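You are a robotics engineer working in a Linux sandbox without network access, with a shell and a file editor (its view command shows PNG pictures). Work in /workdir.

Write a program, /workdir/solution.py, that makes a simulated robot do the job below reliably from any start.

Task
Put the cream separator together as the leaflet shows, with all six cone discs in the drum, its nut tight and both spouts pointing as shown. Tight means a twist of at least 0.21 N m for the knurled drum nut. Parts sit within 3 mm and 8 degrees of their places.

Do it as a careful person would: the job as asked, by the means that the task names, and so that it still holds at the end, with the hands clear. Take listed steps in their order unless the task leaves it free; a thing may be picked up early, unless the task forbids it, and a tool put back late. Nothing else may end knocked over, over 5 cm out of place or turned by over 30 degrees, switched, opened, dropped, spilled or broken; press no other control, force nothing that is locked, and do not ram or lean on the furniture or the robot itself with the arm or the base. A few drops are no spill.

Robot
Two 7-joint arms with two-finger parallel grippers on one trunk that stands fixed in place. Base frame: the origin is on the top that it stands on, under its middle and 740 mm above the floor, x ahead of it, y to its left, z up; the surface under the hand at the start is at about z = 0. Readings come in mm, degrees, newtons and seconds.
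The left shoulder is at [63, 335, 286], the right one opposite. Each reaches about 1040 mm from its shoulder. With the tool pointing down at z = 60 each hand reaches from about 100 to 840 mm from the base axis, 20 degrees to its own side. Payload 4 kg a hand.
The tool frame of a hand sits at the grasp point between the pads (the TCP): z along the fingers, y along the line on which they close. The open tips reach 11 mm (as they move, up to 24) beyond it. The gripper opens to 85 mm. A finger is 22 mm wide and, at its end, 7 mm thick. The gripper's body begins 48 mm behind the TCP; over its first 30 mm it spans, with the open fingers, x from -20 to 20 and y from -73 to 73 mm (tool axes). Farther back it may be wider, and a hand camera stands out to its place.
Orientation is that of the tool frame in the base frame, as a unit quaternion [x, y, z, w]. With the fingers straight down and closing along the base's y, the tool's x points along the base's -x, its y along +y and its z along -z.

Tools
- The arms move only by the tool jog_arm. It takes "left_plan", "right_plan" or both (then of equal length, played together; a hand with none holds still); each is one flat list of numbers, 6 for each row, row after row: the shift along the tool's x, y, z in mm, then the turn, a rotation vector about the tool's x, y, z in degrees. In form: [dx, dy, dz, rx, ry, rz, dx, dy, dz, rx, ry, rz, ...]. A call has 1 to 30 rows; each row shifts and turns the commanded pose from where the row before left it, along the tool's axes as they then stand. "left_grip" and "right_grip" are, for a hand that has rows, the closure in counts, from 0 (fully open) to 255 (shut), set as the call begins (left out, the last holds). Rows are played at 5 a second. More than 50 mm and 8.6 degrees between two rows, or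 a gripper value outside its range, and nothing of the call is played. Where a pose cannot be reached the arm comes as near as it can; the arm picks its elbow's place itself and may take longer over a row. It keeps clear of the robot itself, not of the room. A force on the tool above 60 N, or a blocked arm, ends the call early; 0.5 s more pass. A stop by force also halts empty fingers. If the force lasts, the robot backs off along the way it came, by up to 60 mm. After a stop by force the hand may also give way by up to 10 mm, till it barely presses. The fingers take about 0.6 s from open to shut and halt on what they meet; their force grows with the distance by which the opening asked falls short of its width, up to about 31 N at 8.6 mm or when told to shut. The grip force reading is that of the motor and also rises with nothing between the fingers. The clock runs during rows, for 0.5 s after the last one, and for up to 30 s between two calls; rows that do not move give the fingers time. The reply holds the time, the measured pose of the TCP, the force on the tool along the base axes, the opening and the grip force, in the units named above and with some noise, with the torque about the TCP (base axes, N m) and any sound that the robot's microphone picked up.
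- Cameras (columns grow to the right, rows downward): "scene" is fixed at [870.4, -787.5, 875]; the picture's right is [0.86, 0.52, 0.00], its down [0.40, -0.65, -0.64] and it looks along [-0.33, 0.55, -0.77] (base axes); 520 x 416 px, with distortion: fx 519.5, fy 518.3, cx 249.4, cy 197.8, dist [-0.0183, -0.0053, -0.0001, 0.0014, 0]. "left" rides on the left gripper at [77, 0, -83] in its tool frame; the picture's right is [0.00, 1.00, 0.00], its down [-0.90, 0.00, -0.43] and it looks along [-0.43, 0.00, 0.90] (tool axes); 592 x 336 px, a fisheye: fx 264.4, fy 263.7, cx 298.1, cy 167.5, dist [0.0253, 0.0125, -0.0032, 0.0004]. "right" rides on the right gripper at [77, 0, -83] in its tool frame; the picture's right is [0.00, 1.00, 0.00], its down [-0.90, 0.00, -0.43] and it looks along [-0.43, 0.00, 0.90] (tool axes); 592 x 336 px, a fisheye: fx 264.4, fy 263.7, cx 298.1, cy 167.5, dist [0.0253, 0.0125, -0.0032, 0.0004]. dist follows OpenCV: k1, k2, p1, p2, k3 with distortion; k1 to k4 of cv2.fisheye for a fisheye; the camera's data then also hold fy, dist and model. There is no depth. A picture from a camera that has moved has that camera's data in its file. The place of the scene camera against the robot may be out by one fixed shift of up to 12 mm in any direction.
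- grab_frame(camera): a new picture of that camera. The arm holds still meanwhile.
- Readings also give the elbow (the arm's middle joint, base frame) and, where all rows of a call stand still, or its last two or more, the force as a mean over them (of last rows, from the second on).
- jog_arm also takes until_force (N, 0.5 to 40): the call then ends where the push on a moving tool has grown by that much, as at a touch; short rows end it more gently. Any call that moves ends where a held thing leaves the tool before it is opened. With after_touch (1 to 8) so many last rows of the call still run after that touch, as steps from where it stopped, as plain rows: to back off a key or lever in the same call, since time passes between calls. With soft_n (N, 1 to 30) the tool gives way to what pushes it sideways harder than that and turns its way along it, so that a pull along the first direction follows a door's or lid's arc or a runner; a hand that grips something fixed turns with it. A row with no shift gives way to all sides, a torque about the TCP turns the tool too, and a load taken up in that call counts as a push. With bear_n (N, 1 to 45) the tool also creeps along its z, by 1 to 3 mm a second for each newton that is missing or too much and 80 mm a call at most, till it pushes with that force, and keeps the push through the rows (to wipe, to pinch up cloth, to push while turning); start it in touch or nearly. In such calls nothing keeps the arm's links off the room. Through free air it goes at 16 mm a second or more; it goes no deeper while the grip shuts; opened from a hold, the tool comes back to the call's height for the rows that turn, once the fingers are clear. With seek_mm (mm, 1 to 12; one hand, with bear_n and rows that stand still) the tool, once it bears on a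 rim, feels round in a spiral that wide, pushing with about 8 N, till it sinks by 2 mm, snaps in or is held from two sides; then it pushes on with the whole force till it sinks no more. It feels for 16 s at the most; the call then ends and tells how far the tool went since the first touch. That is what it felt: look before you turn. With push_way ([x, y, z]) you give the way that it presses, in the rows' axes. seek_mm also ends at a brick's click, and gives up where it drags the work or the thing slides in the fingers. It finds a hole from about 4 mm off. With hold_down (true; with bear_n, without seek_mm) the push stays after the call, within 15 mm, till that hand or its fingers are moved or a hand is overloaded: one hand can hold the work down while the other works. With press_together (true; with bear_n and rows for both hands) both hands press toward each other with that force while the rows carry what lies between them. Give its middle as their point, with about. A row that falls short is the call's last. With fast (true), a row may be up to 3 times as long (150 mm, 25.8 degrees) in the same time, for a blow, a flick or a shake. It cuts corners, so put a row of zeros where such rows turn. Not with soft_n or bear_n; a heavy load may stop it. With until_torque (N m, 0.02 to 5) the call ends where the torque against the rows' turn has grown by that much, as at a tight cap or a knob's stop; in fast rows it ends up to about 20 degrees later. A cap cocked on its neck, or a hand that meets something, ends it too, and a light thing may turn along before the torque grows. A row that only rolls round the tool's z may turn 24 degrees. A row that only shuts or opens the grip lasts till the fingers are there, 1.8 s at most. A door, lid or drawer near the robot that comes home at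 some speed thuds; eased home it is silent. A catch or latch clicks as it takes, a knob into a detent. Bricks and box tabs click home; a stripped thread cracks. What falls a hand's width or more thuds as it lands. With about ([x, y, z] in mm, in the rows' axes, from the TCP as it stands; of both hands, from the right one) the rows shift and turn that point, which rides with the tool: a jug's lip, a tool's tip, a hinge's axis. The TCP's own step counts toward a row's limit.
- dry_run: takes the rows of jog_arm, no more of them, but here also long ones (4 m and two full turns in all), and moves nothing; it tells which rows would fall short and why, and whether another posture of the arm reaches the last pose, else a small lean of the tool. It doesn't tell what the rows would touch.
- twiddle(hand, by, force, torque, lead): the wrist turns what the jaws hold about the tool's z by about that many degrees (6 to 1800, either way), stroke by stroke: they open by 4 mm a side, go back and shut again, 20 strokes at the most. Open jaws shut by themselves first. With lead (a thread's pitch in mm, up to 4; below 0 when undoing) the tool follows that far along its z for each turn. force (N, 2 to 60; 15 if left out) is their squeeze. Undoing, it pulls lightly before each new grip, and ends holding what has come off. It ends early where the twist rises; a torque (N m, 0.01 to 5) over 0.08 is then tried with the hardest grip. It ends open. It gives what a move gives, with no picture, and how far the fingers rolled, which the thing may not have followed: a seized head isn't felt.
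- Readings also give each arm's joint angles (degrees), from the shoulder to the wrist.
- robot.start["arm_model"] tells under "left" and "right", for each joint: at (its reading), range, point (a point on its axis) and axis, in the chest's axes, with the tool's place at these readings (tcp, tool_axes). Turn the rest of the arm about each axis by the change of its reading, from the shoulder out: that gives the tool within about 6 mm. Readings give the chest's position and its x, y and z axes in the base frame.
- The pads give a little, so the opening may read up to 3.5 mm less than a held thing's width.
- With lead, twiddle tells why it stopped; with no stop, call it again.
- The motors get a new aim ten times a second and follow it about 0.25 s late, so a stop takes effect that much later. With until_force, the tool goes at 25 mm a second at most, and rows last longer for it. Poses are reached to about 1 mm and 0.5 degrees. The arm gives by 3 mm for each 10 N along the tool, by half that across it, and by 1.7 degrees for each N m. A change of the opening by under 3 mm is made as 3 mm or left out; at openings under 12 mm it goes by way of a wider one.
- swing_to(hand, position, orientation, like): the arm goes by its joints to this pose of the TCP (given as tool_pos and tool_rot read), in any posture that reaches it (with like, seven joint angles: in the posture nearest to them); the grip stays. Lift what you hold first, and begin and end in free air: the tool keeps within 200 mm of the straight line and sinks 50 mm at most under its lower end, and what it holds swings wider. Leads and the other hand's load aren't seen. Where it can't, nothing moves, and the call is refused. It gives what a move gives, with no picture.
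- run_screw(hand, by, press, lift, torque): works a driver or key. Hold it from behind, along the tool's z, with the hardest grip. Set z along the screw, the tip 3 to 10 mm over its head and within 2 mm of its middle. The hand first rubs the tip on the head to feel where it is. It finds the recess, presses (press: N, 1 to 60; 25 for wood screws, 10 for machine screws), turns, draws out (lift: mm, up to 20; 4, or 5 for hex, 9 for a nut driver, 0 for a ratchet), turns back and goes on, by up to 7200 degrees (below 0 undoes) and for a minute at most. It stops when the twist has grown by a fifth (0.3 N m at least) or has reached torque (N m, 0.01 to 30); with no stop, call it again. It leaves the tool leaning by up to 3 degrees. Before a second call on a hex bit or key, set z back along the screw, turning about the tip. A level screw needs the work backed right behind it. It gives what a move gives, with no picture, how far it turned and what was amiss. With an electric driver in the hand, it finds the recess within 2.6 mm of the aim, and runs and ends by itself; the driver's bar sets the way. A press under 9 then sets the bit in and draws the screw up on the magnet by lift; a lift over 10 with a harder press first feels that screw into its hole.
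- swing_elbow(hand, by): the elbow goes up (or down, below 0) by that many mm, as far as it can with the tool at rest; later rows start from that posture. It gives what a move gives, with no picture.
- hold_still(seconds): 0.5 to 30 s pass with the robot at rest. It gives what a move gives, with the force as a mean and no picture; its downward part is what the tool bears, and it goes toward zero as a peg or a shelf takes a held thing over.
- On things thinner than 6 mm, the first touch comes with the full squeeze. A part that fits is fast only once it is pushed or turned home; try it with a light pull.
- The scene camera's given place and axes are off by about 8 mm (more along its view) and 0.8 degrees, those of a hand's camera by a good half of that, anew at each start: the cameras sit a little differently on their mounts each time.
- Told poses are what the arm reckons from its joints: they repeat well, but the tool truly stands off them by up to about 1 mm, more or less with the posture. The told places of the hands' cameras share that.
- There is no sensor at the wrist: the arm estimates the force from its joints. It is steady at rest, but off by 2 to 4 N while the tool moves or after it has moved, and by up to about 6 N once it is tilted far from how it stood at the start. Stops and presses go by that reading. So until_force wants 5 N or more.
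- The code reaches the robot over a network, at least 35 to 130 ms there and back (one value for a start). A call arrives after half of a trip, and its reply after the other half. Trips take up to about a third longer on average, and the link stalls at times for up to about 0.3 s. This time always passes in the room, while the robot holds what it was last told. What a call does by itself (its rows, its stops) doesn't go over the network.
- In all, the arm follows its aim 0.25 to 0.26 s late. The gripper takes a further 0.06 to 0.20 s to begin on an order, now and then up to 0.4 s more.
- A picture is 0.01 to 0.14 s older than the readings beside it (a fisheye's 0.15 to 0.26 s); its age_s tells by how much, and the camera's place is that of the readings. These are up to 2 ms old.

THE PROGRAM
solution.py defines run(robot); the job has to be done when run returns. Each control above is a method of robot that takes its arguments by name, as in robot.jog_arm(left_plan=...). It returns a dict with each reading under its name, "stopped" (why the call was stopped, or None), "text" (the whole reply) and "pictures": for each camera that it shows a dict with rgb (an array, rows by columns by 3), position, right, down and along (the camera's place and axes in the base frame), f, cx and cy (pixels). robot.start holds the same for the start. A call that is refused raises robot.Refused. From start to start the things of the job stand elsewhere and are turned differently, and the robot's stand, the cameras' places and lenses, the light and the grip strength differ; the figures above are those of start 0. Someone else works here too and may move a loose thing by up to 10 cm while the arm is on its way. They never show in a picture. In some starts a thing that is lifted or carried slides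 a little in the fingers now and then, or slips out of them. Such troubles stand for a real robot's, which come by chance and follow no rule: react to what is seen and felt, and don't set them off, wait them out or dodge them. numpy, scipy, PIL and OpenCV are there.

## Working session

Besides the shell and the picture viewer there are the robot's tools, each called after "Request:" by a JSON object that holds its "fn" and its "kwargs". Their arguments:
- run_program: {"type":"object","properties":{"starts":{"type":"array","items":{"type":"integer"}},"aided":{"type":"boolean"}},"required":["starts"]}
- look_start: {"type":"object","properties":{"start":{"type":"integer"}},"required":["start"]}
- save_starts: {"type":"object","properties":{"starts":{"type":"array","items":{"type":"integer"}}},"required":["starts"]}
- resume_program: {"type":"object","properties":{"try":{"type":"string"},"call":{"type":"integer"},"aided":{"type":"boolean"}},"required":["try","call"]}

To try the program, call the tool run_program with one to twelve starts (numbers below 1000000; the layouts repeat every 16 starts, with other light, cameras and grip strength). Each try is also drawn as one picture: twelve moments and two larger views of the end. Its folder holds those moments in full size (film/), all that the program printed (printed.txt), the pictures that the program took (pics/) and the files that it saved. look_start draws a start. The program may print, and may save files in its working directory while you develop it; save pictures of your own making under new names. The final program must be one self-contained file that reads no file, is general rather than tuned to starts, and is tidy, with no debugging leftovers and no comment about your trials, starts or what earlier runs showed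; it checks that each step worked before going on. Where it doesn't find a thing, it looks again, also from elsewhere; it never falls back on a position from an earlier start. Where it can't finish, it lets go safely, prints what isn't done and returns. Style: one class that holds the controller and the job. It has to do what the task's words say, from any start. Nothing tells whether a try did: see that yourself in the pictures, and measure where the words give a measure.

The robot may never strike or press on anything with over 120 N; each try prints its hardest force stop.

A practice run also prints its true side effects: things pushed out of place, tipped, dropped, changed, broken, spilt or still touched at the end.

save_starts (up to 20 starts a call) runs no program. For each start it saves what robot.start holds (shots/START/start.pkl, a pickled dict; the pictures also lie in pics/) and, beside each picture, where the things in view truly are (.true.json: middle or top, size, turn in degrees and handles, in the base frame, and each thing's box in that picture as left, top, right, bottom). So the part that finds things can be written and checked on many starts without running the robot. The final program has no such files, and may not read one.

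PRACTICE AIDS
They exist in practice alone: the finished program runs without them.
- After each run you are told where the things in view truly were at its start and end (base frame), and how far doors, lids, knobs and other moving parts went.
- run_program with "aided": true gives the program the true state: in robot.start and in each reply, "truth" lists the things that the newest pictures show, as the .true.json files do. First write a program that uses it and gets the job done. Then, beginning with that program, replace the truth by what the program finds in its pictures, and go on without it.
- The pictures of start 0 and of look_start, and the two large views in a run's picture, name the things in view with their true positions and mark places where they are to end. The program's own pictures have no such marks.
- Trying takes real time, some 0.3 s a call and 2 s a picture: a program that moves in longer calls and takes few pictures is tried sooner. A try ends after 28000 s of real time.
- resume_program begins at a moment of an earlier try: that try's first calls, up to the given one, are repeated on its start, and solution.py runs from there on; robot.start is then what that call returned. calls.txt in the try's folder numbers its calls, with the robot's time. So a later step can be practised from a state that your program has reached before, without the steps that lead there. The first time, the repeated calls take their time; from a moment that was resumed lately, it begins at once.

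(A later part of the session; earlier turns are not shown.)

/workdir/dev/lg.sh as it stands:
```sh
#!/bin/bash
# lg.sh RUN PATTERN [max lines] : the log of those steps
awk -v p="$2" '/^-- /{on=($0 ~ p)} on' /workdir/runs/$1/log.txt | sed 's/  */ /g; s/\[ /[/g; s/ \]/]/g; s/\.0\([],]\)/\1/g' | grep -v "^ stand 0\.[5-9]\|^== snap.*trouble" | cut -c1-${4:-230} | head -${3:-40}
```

```bash
cd /workdir/dev; grep "cal " ../runs/058_start186/log.txt | cut -c1-150; ./lg.sh 058_start186 crank 70 190; tail -20 ../runs/058_start186/log.txt | cut -c1-200
```

```text
  cal right 0.64 offset [-0.   -0.   -0.52] [-0.09  2.87  9.14] [-0.41  0.22  0.05] [521.1 -85.8   0. ] z[-0. -0.] yaw 90.0 []
  cal left 0.56 offset [ 1.05  0.31 -0.41] [3.6  3.73 5.12] [-0.15 -0.42 -0.12] [521.1 -85.8   0. ] z[-0. -0.] yaw 90.0 []
-- 0 crank
 plan left merit 53.0 wide 26 grip 7.9/21 lean 90 [434.3 152.7 42.6] z[-26.8 2.6] yaw -5.6
 fit crank 0.90 [454.1 130.8 20.7] z[5.6 57.] yaw 174.4
 moved 1.0 loc p0032_l_crank []
 push short 0.4 off [0.3 0. 0.4] F [-2.7, 0.7, 0.8] n 34
 shut 8.0
 picked l pos [433.5, 153.6, 75.4] open 8.0 36.0 q [26, 49, 11, 83, -14, 76, -4] elb -1 n 36
 held 0.55 d [-0.2 -0.4 -1.3] [-0.2 2.4 0.2] open 8.0 p0039_l_crank [] [519.1 12.1 74.5]
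 held 0.53 d [-2.8 0.1 -4.] [-0. 8.3 0.2] open 8.0 p0042_l_crank [] [541.6 68.1 74.8]
 held 0.59 d [-0. 0.1 -0.1] [0.1 0. 0.1] open 8.0 p0044_l_crank [] [548.4 70. 75.1]
 stand 0.49 d [0.7 -0.4 -0.6] drift [1.3 0.5] yaw 91.2 []
 ![46] stopped in row 5 (left hand): touch
 push short 32.0 off [0.4 32. 0.] F [-1, -1.2, 0.3] n 46
 SET DOWN
 plan right merit -59.0 wide 26 grip 7.9/21 lean 90 [417.7 -54.2 32.6] z[13.5 -23.3] yaw 120.0
 plan right merit -59.0 wide 26 grip 7.9/21 lean 90 [417.7 -29.2 32.6] z[13.5 -23.3] yaw 120.0
 plan right merit -58.7 wide 26 grip 7.9/21 lean 90 [433.2 -99.9 32.6] z[4.7 -26.5] yaw 100.0
 plan right merit -58.6 wide 26 grip 7.9/21 lean 90 [408.2 -74.9 32.6] z[4.7 -26.5] yaw 100.0
 plan right merit -58.9 wide 26 grip 7.9/21 lean 90 [417.7 -4.2 32.6] z[13.5 -23.3] yaw 120.0
 plan right merit -58.4 wide 26 grip 7.9/21 lean 90 [433.2 25.1 32.6] z[4.7 -26.5] yaw 100.0
 plan right merit -58.6 wide 26 grip 7.9/21 lean 90 [408.2 -99.9 32.6] z[4.7 -26.5] yaw 100.0
 plan right merit -59.5 wide 26 grip 7.9/21 lean 90 [403.1 -54.9 32.6] z[20.6 -17.3] yaw 140.0
 plan right merit -59.5 wide 26 grip 7.9/21 lean 90 [403.1 -29.9 32.6] z[20.6 -17.3] yaw 140.0
 plan right merit -58.9 wide 26 grip 7.9/21 lean 90 [417.7 20.8 32.6] z[13.5 -23.3] yaw 120.0
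 plan right merit -59.1 wide 26 grip 7.9/21 lean 90 [392.7 -79.2 32.6] z[13.5 -23.3] yaw 120.0
 plan right merit -58.9 wide 26 grip 7.9/21 lean 90 [392.7 -4.2 32.6] z[13.5 -23.3] yaw 120.0
 plan right merit -57.6 wide 26 grip 7.9/21 lean 90 [396.1 -108.3 32.6] z[-13.5 -23.3] yaw 60.0
 plan right merit -58.1 wide 26 grip 7.9/21 lean 90 [375.7 -92.7 32.6] z[-4.7 -26.5] yaw 80.0
 plan right merit -58.3 wide 26 grip 7.9/21 lean 90 [383.2 25.1 32.6] z[4.7 -26.5] yaw 100.0
 plan right merit -59.5 wide 26 grip 7.9/21 lean 90 [378.1 -54.9 32.6] z[20.6 -17.3] yaw 140.0
 plan right merit -59.4 wide 26 grip 7.9/21 lean 90 [378.1 -29.9 32.6] z[20.6 -17.3] yaw 140.0
 plan right merit -59.0 wide 26 grip 7.9/21 lean 90 [367.7 -79.2 32.6] z[13.5 -23.3] yaw 120.0
 plan right merit -57.1 wide 26 grip 7.9/21 lean 90 [370. -97.9 32.6] z[-20.6 -17.3] yaw 40.0
 plan right merit -59.9 wide 26 grip 7.9/21 lean 90 [388.2 -2. 32.6] z[25.3 -9.2] yaw 160.0
 plan right merit -57.9 wide 26 grip 7.9/21 lean 90 [403.4 -104.1 32.6] z[-26.9 -0.] yaw -0.0
 plan right merit -58.6 wide 26 grip 7.9/21 lean 90 [361.8 -48. 32.6] z[-25.3 9.2] yaw -20.0
 plan right merit -57.2 wide 26 grip 7.9/21 lean 90 [447.5 -137.8 32.6] z[-25.3 -9.2] yaw 20.0
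 plan right merit -58.2 wide 26 grip 7.9/21 lean 90 [358.2 25.1 32.6] z[4.7 -26.5] yaw 100.0
 plan right merit -57.9 wide 26 grip 7.9/21 lean 90 [378.4 -104.1 32.6] z[-26.9 -0.] yaw -0.0
 plan right merit -59.4 wide 26 grip 7.9/21 lean 90 [353.1 -54.9 32.6] z[20.6 -17.3] yaw 140.0
 plan right merit -58.0 wide 26 grip 7.9/21 lean 90 [353.4 -79.1 32.6] z[-26.9 -0.] yaw -0.0
 plan right merit -58.3 wide 26 grip 7.9/21 lean 90 [333.2 -24.9 32.6] z[4.7 -26.5] yaw 100.0
 plan right merit -58.9 wide 26 grip 7.9/21 lean 90 [342.7 -79.2 32.6] z[13.5 -23.3] yaw 120.0
 plan right merit -57.7 wide 26 grip 7.9/21 lean 90 [325.7 7.3 32.6] z[-4.7 -26.5] yaw 80.0
 plan right merit -58.7 wide 26 grip 7.9/21 lean 90 [336.8 -48. 32.6] z[-25.3 9.2] yaw -20.0
 plan right merit -58.0 wide 26 grip 7.9/21 lean 90 [353.4 -104.1 32.6] z[-26.9 -0.] yaw -0.0
 plan right merit -57.6 wide 26 grip 7.9/21 lean 90 [325.7 32.3 32.6] z[-4.7 -26.5] yaw 80.0
 plan right merit -57.8 wide 26 grip 7.9/21 lean 90 [378.4 -129.1 32.6] z[-26.9 -0.] yaw -0.0
 plan right merit -58.6 wide 26 grip 7.9/21 lean 90 [336.8 -73. 32.6] z[-25.3 9.2] yaw -20.0
 plan right merit -58.3 wide 26 grip 7.9/21 lean 90 [308.2 -49.9 32.6] z[4.7 -26.5] yaw 100.0
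 plan left merit -56.7 wide 26 grip 7.9/21 lean 90 [321.9 29.9 32.6] z[-20.6 17.3] yaw -40.0
 plan right merit -58.9 wide 26 grip 7.9/21 lean 90 [317.7 -79.2 32.6] z[13.5 -23.3] yaw 120.0
 plan right merit -57.6 wide 26 grip 7.9/21 lean 90 [300.7 7.3 32.6] z[-4.7 -26.5] yaw 80.0
 plan left merit -56.6 wide 26 grip 7.9/21 lean 90 [332.3 -45.8 32.6] z[-13.5 23.3] yaw -60.0
 place [425. -25. 44.8] z[-49.6 28.7] yaw -119.9 tilt 90 tool [393.9 -37.8 49.1] z[-0. -0.] yaw 60.2
 ![49] stopped in row 6 (left hand): touch
 push short 7.6 off [-0.2 0.1 7.6] F [0.3, 0.3, 2.6] n 49
Trying again: the crank needed another grip.
 trouble l pos [383.6, -52.6, 152.7] open 19.2 0.1 q [32, 37, -29, 87, -159, -59, 53] elb -12 n 52
 []
 ![54] left hand out of reach, approached as far as the arm can: row 1
 unfold l pos [469.2, 448.2, 300.2] open 19.2 0.1 q [-53, 26, -57, 86, -157, -79, 175] elb -24 n 54
 unfolded l pos [469.9, 449, 300.8] open 19.2 0.0 q [-31, 18, -21, 87, 6, 75, 9] elb -3 n 55
-- 0 crank
 HUNT [425. -25. 45.]
 anyhow e18 0.76 [395. -27. 9.] tilt 90
 anyhow e10 0.79 [395. -27. 10.] tilt 91
 examined 0.79 p0069_r_crank
 found [435.4 -21.2 10.6] z[-44.1 36.6] yaw -129.7 tilt 91 []
 plan right merit -56.7 wide 26 grip 7.9/21 lean 90 [405.3 -24.3 32.3] z[-16.8 -21.1] yaw 49.9
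  plan left merit -77.6 wide 26 grip 7.9/21 lean 90 [346.1  41.7  32.6] z[-13.5 -23.3] yaw 60.0
  plan right merit -56.7 wide 26 grip 7.9/21 lean 90 [ 422.5 -137.8   32.6] z[-25.3  -9.2] yaw 20.0
  plan right merit -56.9 wide 26 grip 7.9/21 lean 90 [ 372.5 -112.8   32.6] z[-25.3  -9.2] yaw 20.0
  plan left merit -77.4 wide 26 grip 7.9/21 lean 90 [320.  -22.9  32.6] z[-20.6 -17.3] yaw 40.0
  plan left merit -77.4 wide 26 grip 7.9/21 lean 90 [345.  -97.9  32.6] z[-20.6 -17.3] yaw 40.0
  plan right merit -77.7 wide 26 grip 7.9/21 lean 90 [321.1  -8.3  32.6] z[-13.5 -23.3] yaw 60.0
  plan left merit -77.4 wide 26 grip 7.9/21 lean 90 [320.  -47.9  32.6] z[-20.6 -17.3] yaw 40.0
  plan right merit -57.3 wide 26 grip 7.9/21 lean 90 [ 403.4 -129.1   32.6] z[-26.9  -0. ] yaw -0.0
  plan right merit -77.7 wide 26 grip 7.9/21 lean 90 [321.1  16.7  32.6] z[-13.5 -23.3] yaw 60.0
  plan left merit -77.4 wide 26 grip 7.9/21 lean 90 [320.  -72.9  32.6] z[-20.6 -17.3] yaw 40.0
  plan right merit -56.9 wide 26 grip 7.9/21 lean 90 [ 347.5 -112.8   32.6] z[-25.3  -9.2] yaw 20.0
  plan right merit -77.6 wide 26 grip 7.9/21 lean 90 [321.1  41.7  32.6] z[-13.5 -23.3] yaw 60.0
  plan right merit -57.3 wide 26 grip 7.9/21 lean 90 [ 378.4 -129.1   32.6] z[-26.9  -0. ] yaw -0.0
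  plan left merit -77.5 wide 26 grip 7.9/21 lean 90 [320.  -97.9  32.6] z[-20.6 -17.3] yaw 40.0
  place [425.  -25.   36.5] z[-49.6  28.7] yaw -119.9 tilt 90 tool [391.7 -40.   45.8] z[-0. -0.] yaw 60.3
   ![390] stopped in row 6 (right hand): touch
  push short 8.0 off [-0.5 -1.   8. ] F [-0.2, -0.1, -1.6] n 390
Trying again: the crank needed another grip.
Giving up: this step failed too often.
Not fitted: crank, drum bottom, sealing ring, cone disc, cone disc, cone disc, cone disc, cone disc, cone disc, drum hood, drum nut, skim milk spout, cream spout, float chamber, float, milk tank, tap.
```

View /workdir/runs/058_start186/film.png

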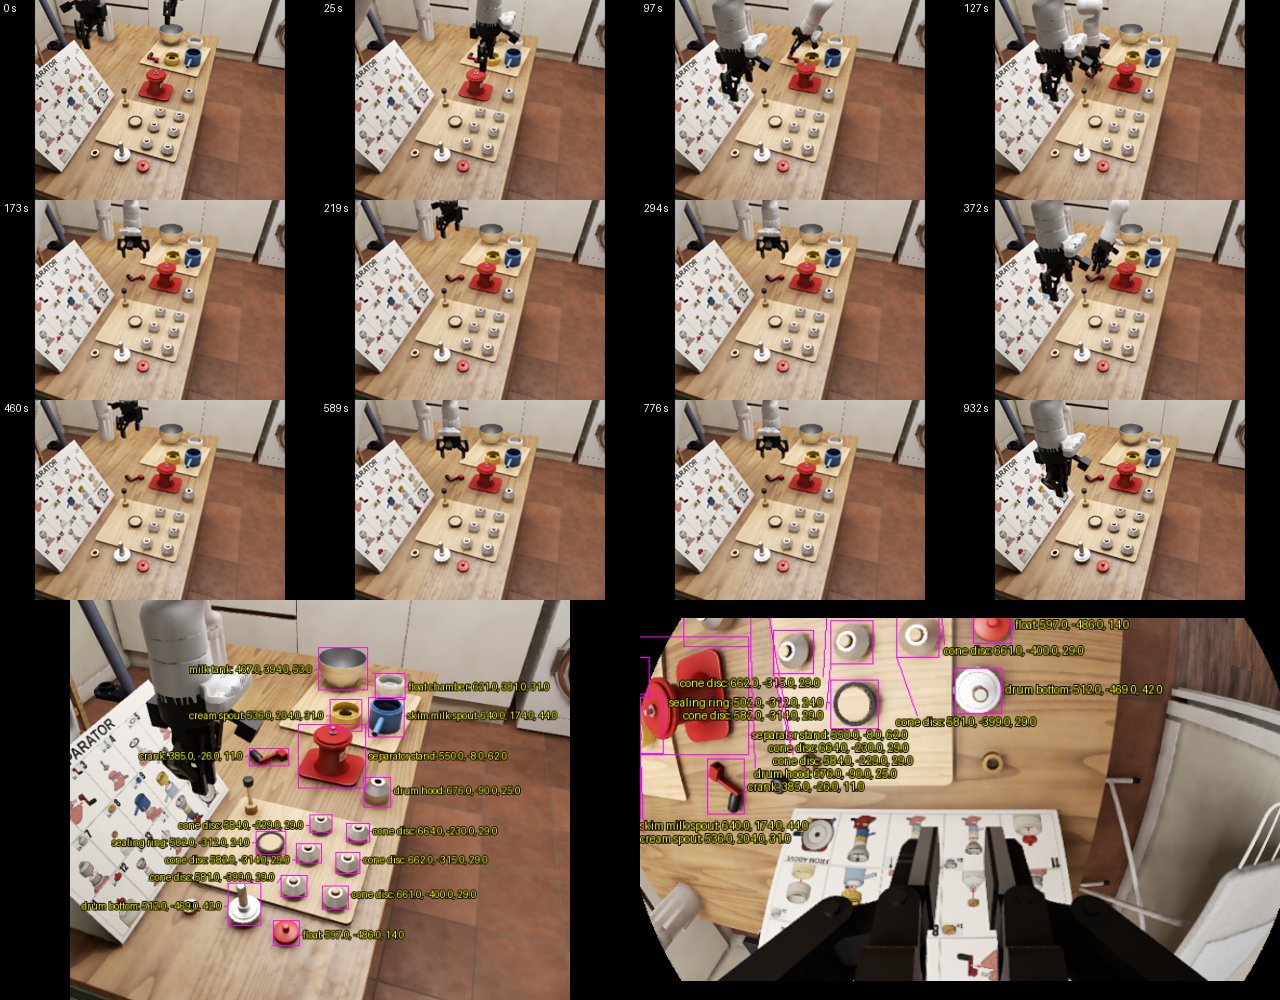

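```bash
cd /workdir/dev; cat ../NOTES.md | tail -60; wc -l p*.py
```

```text
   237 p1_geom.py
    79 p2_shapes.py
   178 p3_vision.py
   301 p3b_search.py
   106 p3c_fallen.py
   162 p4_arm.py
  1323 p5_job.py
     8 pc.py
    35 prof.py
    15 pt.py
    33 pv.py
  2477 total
```

```bash
cd /workdir/dev; sed -n 1,420p p5_job.py
```

```text
# ---------------------------------------------------------------------------------- the job

def grip_of(width, tips, leans=(0,), wall=0, slant=0, spacing=15, to_seat=True, awkward=0, swivel=3,
            press=0, at=0):
    """A way to grip a part: the width between the fingers, and the height of their tips on it.

    leans: by how much the hand may lean. wall, slant: the radius and slope of a pinched wall.
    spacing: the angle between grasps. to_seat: whether the fingers have room at the seat.
    swivel: by how much a picture may find the part turned between the pads.
    press: by how much the tips may press on the top that the part lies on.
    at: how far along the part's x the gripped piece stands.
    """
    return SimpleNamespace(**locals())


def rescue_grip(width, height, **more):
    """A grip from any side on a fallen part, at this height on it."""
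    return grip_of(width, height, **{'leans': range(-170, 181, 10), 'to_seat': False, **more})


def step_of(kind, height, entry, *grips, yaw=None, drop=0, proud=0, leeway=2.5):
    """One step of the leaflet, in which a part goes on from above.

    height: that of its seat on the stand. entry: how far above that it meets what guides it.
    yaw: its turn against the stand, if that matters. drop: how far above its seat it is let go.
    proud: how far above its seat it stays till it is screwed down.
    leeway: how far from its seat it may seem to be afterwards.
    """
    return SimpleNamespace(
        kind=kind, seat=shift(0, 0, height) @ turn(Z * (yaw or 0)), way=-Z, entry=entry,
        grips=grips, round=yaw is None, drop=drop, proud=proud, leeway=leeway)


LEANS = (0, 8, -8, 16, -16, 24, -24)
LEAFLET = [
    changed(step_of('crank', 0, 32, grip_of(7.9, 21, (28, 22, 34)), yaw=0),
            seat=shift(50, 0, 74.4) @ turn(Y * 90), way=-X),
    step_of('drum bottom', 111.7, 12, grip_of(16, 57, LEANS)),
    step_of('sealing ring', 127.7, 68, grip_of(56, -8, spacing=30), grip_of(56, -4, awkward=8),
            grip_of(56, -0.5, awkward=16, press=2.5), drop=9.5, leeway=1.9),
    *(step_of('cone disc', 132 + 4.55 * k, 63 - 4.55 * k, grip_of(48, -3),
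              grip_of(48, -1, awkward=16, press=3), drop=max(5 - 4 * k, 1.5), leeway=4)
      for k in range(6)),
    step_of('drum hood', 131.7, 63, grip_of(58.2, 10, LEANS[:5])),
    step_of('drum nut', 181, 14, grip_of(28.2, 2, (0, 11, -11, 22, -22, 33, -33), spacing=5),
            proud=8.1),
    step_of('skim milk spout', 99.6, 95, grip_of(79.4, 62.5),
            grip_of(8.9, 54, LEANS, wall=39.2, to_seat=False), yaw=230),
    step_of('cream spout', 161.6, 33, grip_of(8.9, 29, LEANS[:5], wall=39.2),
            grip_of(79.4, 36.5, awkward=8), yaw=310),
    step_of('float chamber', 197.6, 6, grip_of(8.9, 24, LEANS, wall=39.2),
            grip_of(79.4, 36.5, awkward=8)),
    step_of('float', 209.3, 31, grip_of(11.4, 15, LEANS)),
    step_of('milk tank', 233.6, 6, grip_of(5.5, 60, LEANS[:5], wall=69.4, slant=6.3)),
    step_of('tap', 245.3, 18, grip_of(21.6, 77, LEANS, swivel=0.1), leeway=2),
]
BY_THE_SKIRT = rescue_grip(5, 3.5, wall=41.6)
BY_THE_LIP = rescue_grip(8.9, 35, wall=39.2)
BY_BOTH_ENDS = rescue_grip(41.6, 20.8, wall=31, slant=90)
RESCUE_GRIPS = {
    'crank': [rescue_grip(21.4, 54, at=54)],
    'drum bottom': [rescue_grip(58, 12), rescue_grip(16, 44)],
    'cone disc': [rescue_grip(48, 0.9)],
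    'drum hood': [rescue_grip(58.2, 14)],
    'drum nut': [rescue_grip(28.2, 8, leans=range(-50, 51, 5), to_seat=True),
                 rescue_grip(28.2, 6, leans=range(-90, 91, 10))],
    'skim milk spout': [rescue_grip(67.6, 33.8, wall=31, slant=90), rescue_grip(8.9, 61, wall=39.2),
                        rescue_grip(5, 7, wall=41.6)],
    'cream spout': [BY_BOTH_ENDS, BY_THE_LIP, BY_THE_SKIRT],
    'float chamber': [BY_BOTH_ENDS, BY_THE_LIP, BY_THE_SKIRT],
    'float': [rescue_grip(44, 6.5), rescue_grip(11.4, 21)],
    'milk tank': [rescue_grip(5.5, 75, wall=71.1, slant=6.3), BY_THE_SKIRT],
    'tap': [rescue_grip(21.6, 84, leans=range(-55, 56, 5), to_seat=True),
            *(rescue_grip(9.4, height) for height in (52, 36, 26, 16)), rescue_grip(21.6, 84)],
}
LOOSE_PARTS = ('skim milk spout', 'cream spout', 'milk tank', 'float chamber', 'crank', 'float',
               'drum hood', 'drum bottom', 'drum nut')
STACKED = ('skim milk spout', 'cream spout', 'float chamber', 'milk tank')
TOURS = [[*(('left', 610, y, 0) for y in (80, 250, 420)),
          *(('right', 610, y, 0) for y in (-600, -430, -260, -90))],
         [('right', 500, -200, -90), ('right', 500, -330, 90), ('right', 500, -520, 90),
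          ('left', 500, 150, 90), ('left', 500, 330, -90)]]
DOUBTFUL, SURE, CLEAR = 0.3, 0.46, 0.6  # scores of a fit to a picture
TOLL = 0.007  # what a fit loses for each mm that it lies from where it is expected
NO_WAY = -100  # the merit of a grip with which a part cannot be put on
DRUM_RADIUS = 29
NUT_PITCH, NUT_STROKE, NUT_TORQUE = 1.5, 260, 0.3
DRAG = 60  # how far a part is drawn out of a corner
TAP_ROCKS = 4  # seconds for which the tap may rock in its socket
STEEPEST = 50  # the hand's greatest lean over the table
MEETING = np.array([420, 0, 450])  # where one hand passes a part to the other
SECOND_AIMS = np.array([(0, 0), (0, 0), (1.3, 0), (-1.3, 0), (0, 1.1), (0, -1.1),
                        (1.8, 1.5), (-1.8, -1.5), (1.8, -1.5), (-1.8, 1.5)])


def crank_grasp(lean):
    """The tool's pose in the crank's frame for a pinch of its arm, close to the hub."""
    lying = shift(0, 0, 20.9) @ turn(Z * 180) @ turn(X * 90)
    corner = shift(-23.5, 0, -5) @ pointing_down(0) @ turn(-Y * lean)
    return lying @ corner @ shift(-11, 0, -tip_reach(7.9))


def sides_of(grip):
    return (-1, 1) if grip.wall else (0,)


def pinch_of(grip, side, height):
    """The pose, in a part's frame, of fingertips that point down on it at this height."""
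    return shift(0, side * grip.wall, height) @ turn(-X * side * grip.slant) @ pointing_down(0)


def grasps(step):
    """The ways to hold a part that stands: each a grip, the tool's pose and the direction from
    which the hand comes, both in the part's frame, and how awkward it is."""
    for grip in step.grips:
        behind = shift(0, 0, -tip_reach(grip.width))
        for lean in grip.leans:
            if step.kind == 'crank':
                yield grip, crank_grasp(lean), Y, abs(lean - grip.leans[0])
                continue
            aside = np.sign(lean) * min(abs(lean) / 3, 4)
            tips = grip.tips + (11 - abs(aside)) * np.sin(np.radians(abs(lean)))
            for side, spin in itertools.product(sides_of(grip), range(-165, 195, grip.spacing)):
                pipe_hidden, pipe_in_the_way = abs(spin) > 105, side and abs(spin + 90 * side) < 40
                if step.round or not (pipe_hidden or pipe_in_the_way):
                    pinch = turn(Z * spin) @ pinch_of(grip, side, tips) @ turn(Y * lean)
                    yield grip, pinch @ shift(aside, 0, 0) @ behind, Z, abs(lean) + grip.awkward


def rescue_grasps(kind, pose):
    """The ways to take a fallen part from above, just to get it off the table."""
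    skin = skin_of(SHAPES[kind])[::3]
    for rank, grip in enumerate(RESCUE_GRIPS.get(kind, ())):
        spins = [shift(grip.at, 0, 0) @ turn(Z * spin) for spin in range(0, 360, 15)]
        for side, lean in itertools.product(sides_of(grip), grip.leans):
            pinch = pinch_of(grip, side, grip.tips) @ turn(Y * lean)
            for spin, aside, depth in itertools.product(spins, (-5, 0, 5), (3, 7)):
                grasp = spin @ pinch @ shift(aside, 0, depth - tip_reach(grip.width))
                _, closing, along = (pose @ grasp)[2, :3]
                if along < -0.64 and abs(closing) < 0.3:
                    points = apply(inverse(grasp), skin)
                    if not any(fouls(opened(grip, play), points) for play in (3, 9, 18)):
                        askew = lean_of(pose @ grasp) / 3 + 10 * abs(closing) + abs(aside)
                        yield grip, grasp, -grasp[:3, 2], 30 + 6 * rank + askew - depth


def stood_back(hand, tool):
    """A tool pose, drawn back from a meeting of the hands and toward the hand's own side."""
    return shift(0, SIDE[hand] * 80, 0) @ tool @ shift(0, 0, -80)


def meeting_poses(kind, tools):
    """Poses of a part at which both hands, at these tool poses on it, come from their own sides."""
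    across = tools['right'][:3, 2] - tools['left'][:3, 2]
    centred = turn(swing(unit(across), Y)) @ shift(-(tools['right'] + tools['left'])[:3, 3] / 2)
    weight_at = middle_of(kind, np.eye(4))
    for roll, pitch in itertools.product((0, 20, -20), range(0, 360, 15)):
        pose = shift(MEETING) @ turn(X * roll) @ turn(Y * pitch) @ centred
        hands = [(hand, pose @ tool) for hand, tool in tools.items()]
        if all(tool[2, 2] < 0.1 for _, tool in hands):
            ease = min(min(slack(hand, tool), slack(hand, stood_back(hand, tool)),
                           (115 - twist(hand, tool)) / 2, 20) for hand, tool in hands)
            lever = sum(abs(np.cross(apply(pose, weight_at) - tool[:3, 3], Z) @ tool[:3, 1])
                        for _, tool in hands)
            if ease > 0:
                yield pose, ease - lever / 8 - abs(roll) / 10


def ways_to_leave(load):
    """Attitudes in which a held part can be left on the table, and whether it is meant to lie so.

    Where the hand can't lean far enough for that, the part is left to topple.
    """
    if load.kind == 'tap':
        lying = [turn(X * 85) @ turn(Z * spin) for spin in range(0, 360, 10)]
        yield resting('tap', min(lying, key=lambda pose: lean_of(pose @ inverse(load.held)))), False
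    meant = turn(X * 90 * (load.kind == 'crank'))
    lean = swing(-Z, (meant @ inverse(load.held))[:3, 2])
    for limit in (45, 0):
        excess = max(norm(lean) - limit, 0)
        yield resting(load.kind, turn(-unit(lean) * excess) @ meant), not excess


def misfit(step, pose):
    """How far a part, in the stand's frame, is from its seat in mm; 1.6 degrees count as one."""
    skin, off = skin_of(SHAPES[step.kind]), inverse(step.seat) @ pose
    middle = (skin.min(0) + skin.max(0)) / 2
    angle = tilt_of(off) if step.round else norm(rotation_vector(off))
    return max(norm(apply(off, middle) - middle), angle / 1.6)


class Assembler:
    """Drives both arms and puts the separator together."""

    def __init__(self, robot):
        self.robot, self.state = robot, robot.start
        self.mount = dict.fromkeys(HANDS, MOUNT)
        self.offset = dict.fromkeys(HANDS, np.zeros(3))
        self.hand = 'left'
        self.stand = None
        self.axis = np.zeros(3)
        self.things = []
        self.fitted = []
        self.load = None
        self.released = None
        self.lost = None
        self.tried = []

    # ------------------------------------------------------------------ what is known

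    def tool(self, hand=None):
        hand = hand or self.hand
        pose = shift(self.state[f'{hand}_tool_pos'] + self.offset[hand])
        pose[:3, :3] = Rotation.from_quat(self.state[f'{hand}_tool_rot']).as_matrix()
        return pose

    def opening(self):
        return self.state[f'{self.hand}_opening']

    def sag(self):
        """How far the elbow is below its highest place."""
        return elbow_for(self.hand, self.tool())[0][2] - self.state[f'{self.hand}_elbow'][2]

    def holds(self, grip):
        return max(grip.width - 5, 1.2) < self.opening() < grip.width + (4.5 if grip.wall else 2.5)

    def carries(self):
        return self.holds(self.load.grip) and not self.load.gone

    def known(self, kind):
        return next((thing for thing in self.things if thing.kind == kind), None)

    def remember(self, kind, pose):
        self.things.append(SimpleNamespace(kind=kind, pose=pose, fallen=False))

    def forget(self, thing):
        self.things = [other for other in self.things if other is not thing]

    def lose(self, pose, release=None):
        """Notes about where the current part was lost, and how it would be held on its seat."""
        self.lost, self.released = SimpleNamespace(place=pose[:3, 3], release=release), None

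    def machine(self):
        """The stand and the parts that are on it, as bodies."""
        if self.stand is None:
            return []
        return [(SHAPES['stand'], self.stand),
                *((SHAPES[part.kind], self.stand @ part.seat) for part in self.fitted)]

    def bodies(self, but=None, without=()):
        return self.machine() + [(SHAPES[thing.kind], thing.pose) for thing in self.things
                                 if thing is not but and thing.kind not in without]

    def drift(self):
        """How far the machine seems to be from where the bare stand was last seen.

        Seen from above it is mostly the top of a stack, and each joint in that has play.
        """
        return (self.stand[:3, 3] - self.axis) * (1, 1, 0)

    def current_step(self):
        return LEAFLET[min(len(self.fitted), len(LEAFLET) - 1)]

    def obstacles(self, margin):
        """The height map to keep above; a part that was let go or lost may be on its seat."""
        step, bodies = self.current_step(), self.bodies()
        if self.released or self.lost:
            bodies.append((SHAPES[step.kind], raised(self.stand @ step.seat, step.proud + 6)))
        return height_map(bodies, margin)

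    def tops(self):
        """The flat bodies that a part can stand on."""
        boards = [(SHAPES[thing.kind], thing.pose) for thing in self.things if thing.kind in BOARDS]
        return boards + [(shape[:1], pose) for shape, pose in self.machine()[:1]]

    def ground(self):
        return cv2.morphologyEx(height_map(self.tops(), 0), cv2.MORPH_CLOSE, np.ones((3, 3)))

    def heap(self):
        """The height map of all that a fallen part can lie on."""
        return height_map(self.bodies(without=['leaflet']), 0)

    # ------------------------------------------------------------------ moving

    def play(self, rows, opening=None, **options):
        """Plays the rows; tells whether they ran to their end."""
        if opening is not None:
            counts = round((WIDEST - opening) / MM_PER_COUNT)
            options[f'{self.hand}_grip'] = int(np.clip(counts, 0, 255))
        for first in range(0, len(rows), 30):
            options[f'{self.hand}_plan'] = np.ravel(rows[first:first + 30]).tolist()
            self.state = self.robot.jog_arm(**options)
            if self.load and 'left the tool' in (self.state['stopped'] or ''):
                self.load.gone = True
            if self.state['stopped'] or any(words in self.state['text'] for words in FELL_SHORT):
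                return False
        return True

    def move(self, *goals, step=45, rest=0, **options):
        poses = [self.tool()]
        for goal in goals:
            poses += straight_way(self.hand, poses[-1], goal, step)
        return self.play(rows_along(poses) + [np.zeros(6)] * rest, **options)

    def settle(self, goal):
        for _ in range(2):
            change = inverse(self.tool()) @ goal
            if norm(change[:3, 3]) < 0.7 and norm(rotation_vector(change)) < 0.6:
                break
            self.move(goal, step=20, rest=1)

    def push(self, goal, way, force):
        """Goes toward the goal till something resists; tells how far it stays short."""
        self.move(goal, step=5, until_force=force)
        return (goal - self.tool())[:3, 3] @ way

    def bear_down(self, force, rows, **options):
        down = -Z @ self.tool()[:3, :3]
        return self.play(rows, bear_n=force, push_way=down.tolist(), **options)

    def set_fingers(self, opening):
        self.play([np.zeros(6)], opening)

    def travel(self, goal, opening=None):
        """Takes the tool and its load to the goal, over everything on the way."""
        points = hand_points(self.opening())
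        if opening is not None:
            points = np.vstack([points, hand_points(opening)])
        if self.load:
            skin = skin_of(SHAPES[self.load.kind])[::5]
            points = np.vstack([points, apply(self.load.held, skin)])
        hand, heights = self.hand, self.obstacles(16)
        way = way_over(hand, self.tool(), goal, heights, points)
        if not is_passable(hand, way):
            round_about = way_over(hand, self.tool(), PARKED[hand], heights, points)
            round_about += way_over(hand, PARKED[hand], goal, heights, points)
            way = round_about if is_passable(hand, round_about) else way
        if not self.move(*way, step=49, rest=1, opening=opening):
            if self.load and self.load.gone:
                raise RuntimeError(f'the {self.load.kind} left the fingers')
            raise RuntimeError(f'the {hand} arm was stopped on its way')
        if self.sag() > 35:
            self.state = self.robot.swing_elbow(hand=hand, by=self.sag())

    def is_parked(self):
        return SIDE[self.hand] * self.tool()[1, 3] > 400 and self.tool()[2, 3] > 280

    def is_tangled(self):
        """Whether the arm has left the posture that all plans assume: elbow up, wrist bent down."""
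        joints = np.array(self.state[f'{self.hand}_joint angles'])
        return self.sag() > 35 or joints[5] < 0 or np.abs(joints).max() > 172

    def park(self):
        try:
            if not self.is_parked():
                self.travel(PARKED[self.hand])
        except RuntimeError:
            if 'out of reach' not in self.state['text']:
                raise
            self.unfold()

    def swing_to(self, pose):
        self.state = self.robot.swing_to(
            hand=self.hand, like=PARKED_JOINTS[self.hand],
            position=(pose[:3, 3] - self.offset[self.hand]).tolist(),
            orientation=Rotation.from_matrix(pose[:3, :3]).as_quat().tolist())

    def unfold(self):
        """Swings the arm to its parking place and posture, if need be with the wrist straight."""
        try:
            self.swing_to(PARKED[self.hand])
        except self.robot.Refused:
            tool = self.tool()
            wrist = apply(tool, -HAND * Z)
            bend = swing(tool[:3, 2], wrist - self.state[f'{self.hand}_elbow'])
            way = [turn(share * bend, wrist) @ tool for share in np.linspace(0, 0.85, 16)]
            self.play(rows_along(way))
            self.swing_to(self.tool())
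            self.swing_to(PARKED[self.hand])

    def use(self, hand):
        """Makes this the working hand, in a good posture and with the other one out of its way."""
        if hand != self.hand:
            self.park()
            self.hand = hand
        if self.is_tangled():
            self.park()
            self.unfold()

    def handiest(self, tools):
        """The hand that comes to its tool pose most easily; in doubt, the working one."""
        return max(HANDS, key=lambda hand: min(slack(hand, tools[hand]), 5) + (hand == self.hand))

    @contextlib.contextmanager
    def other_hand(self):
        """Lets the idle hand work for a while; the load stays where it is."""
        hand, load = self.hand, self.load
        self.hand, self.load = OTHER[hand], None
        try:
            yield
        finally:
            self.hand, self.load = hand, load

    # ------------------------------------------------------------------ seeing

    def look(self):
        picture = self.robot.grab_frame(camera=self.hand)['pictures'][self.hand]
        tool = told_pose(picture) @ inverse(MOUNT)
        tool[:3, 3] = self.tool()[:3, 3]
        return placed(make_view(picture, self.hand, self.opening()), tool, self.mount[self.hand])

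    def view_from(self, hand, tool):
        """A view from about this pose: higher or nearer if the things or the reach ask for it."""
        self.use(hand)
        heights, points = self.obstacles(20), hand_points(85)
        for _ in range(30):
            tool = raised(tool, max(25 - headroom(heights, tool, points), 0))
            if slack(hand, tool) > 0:
```

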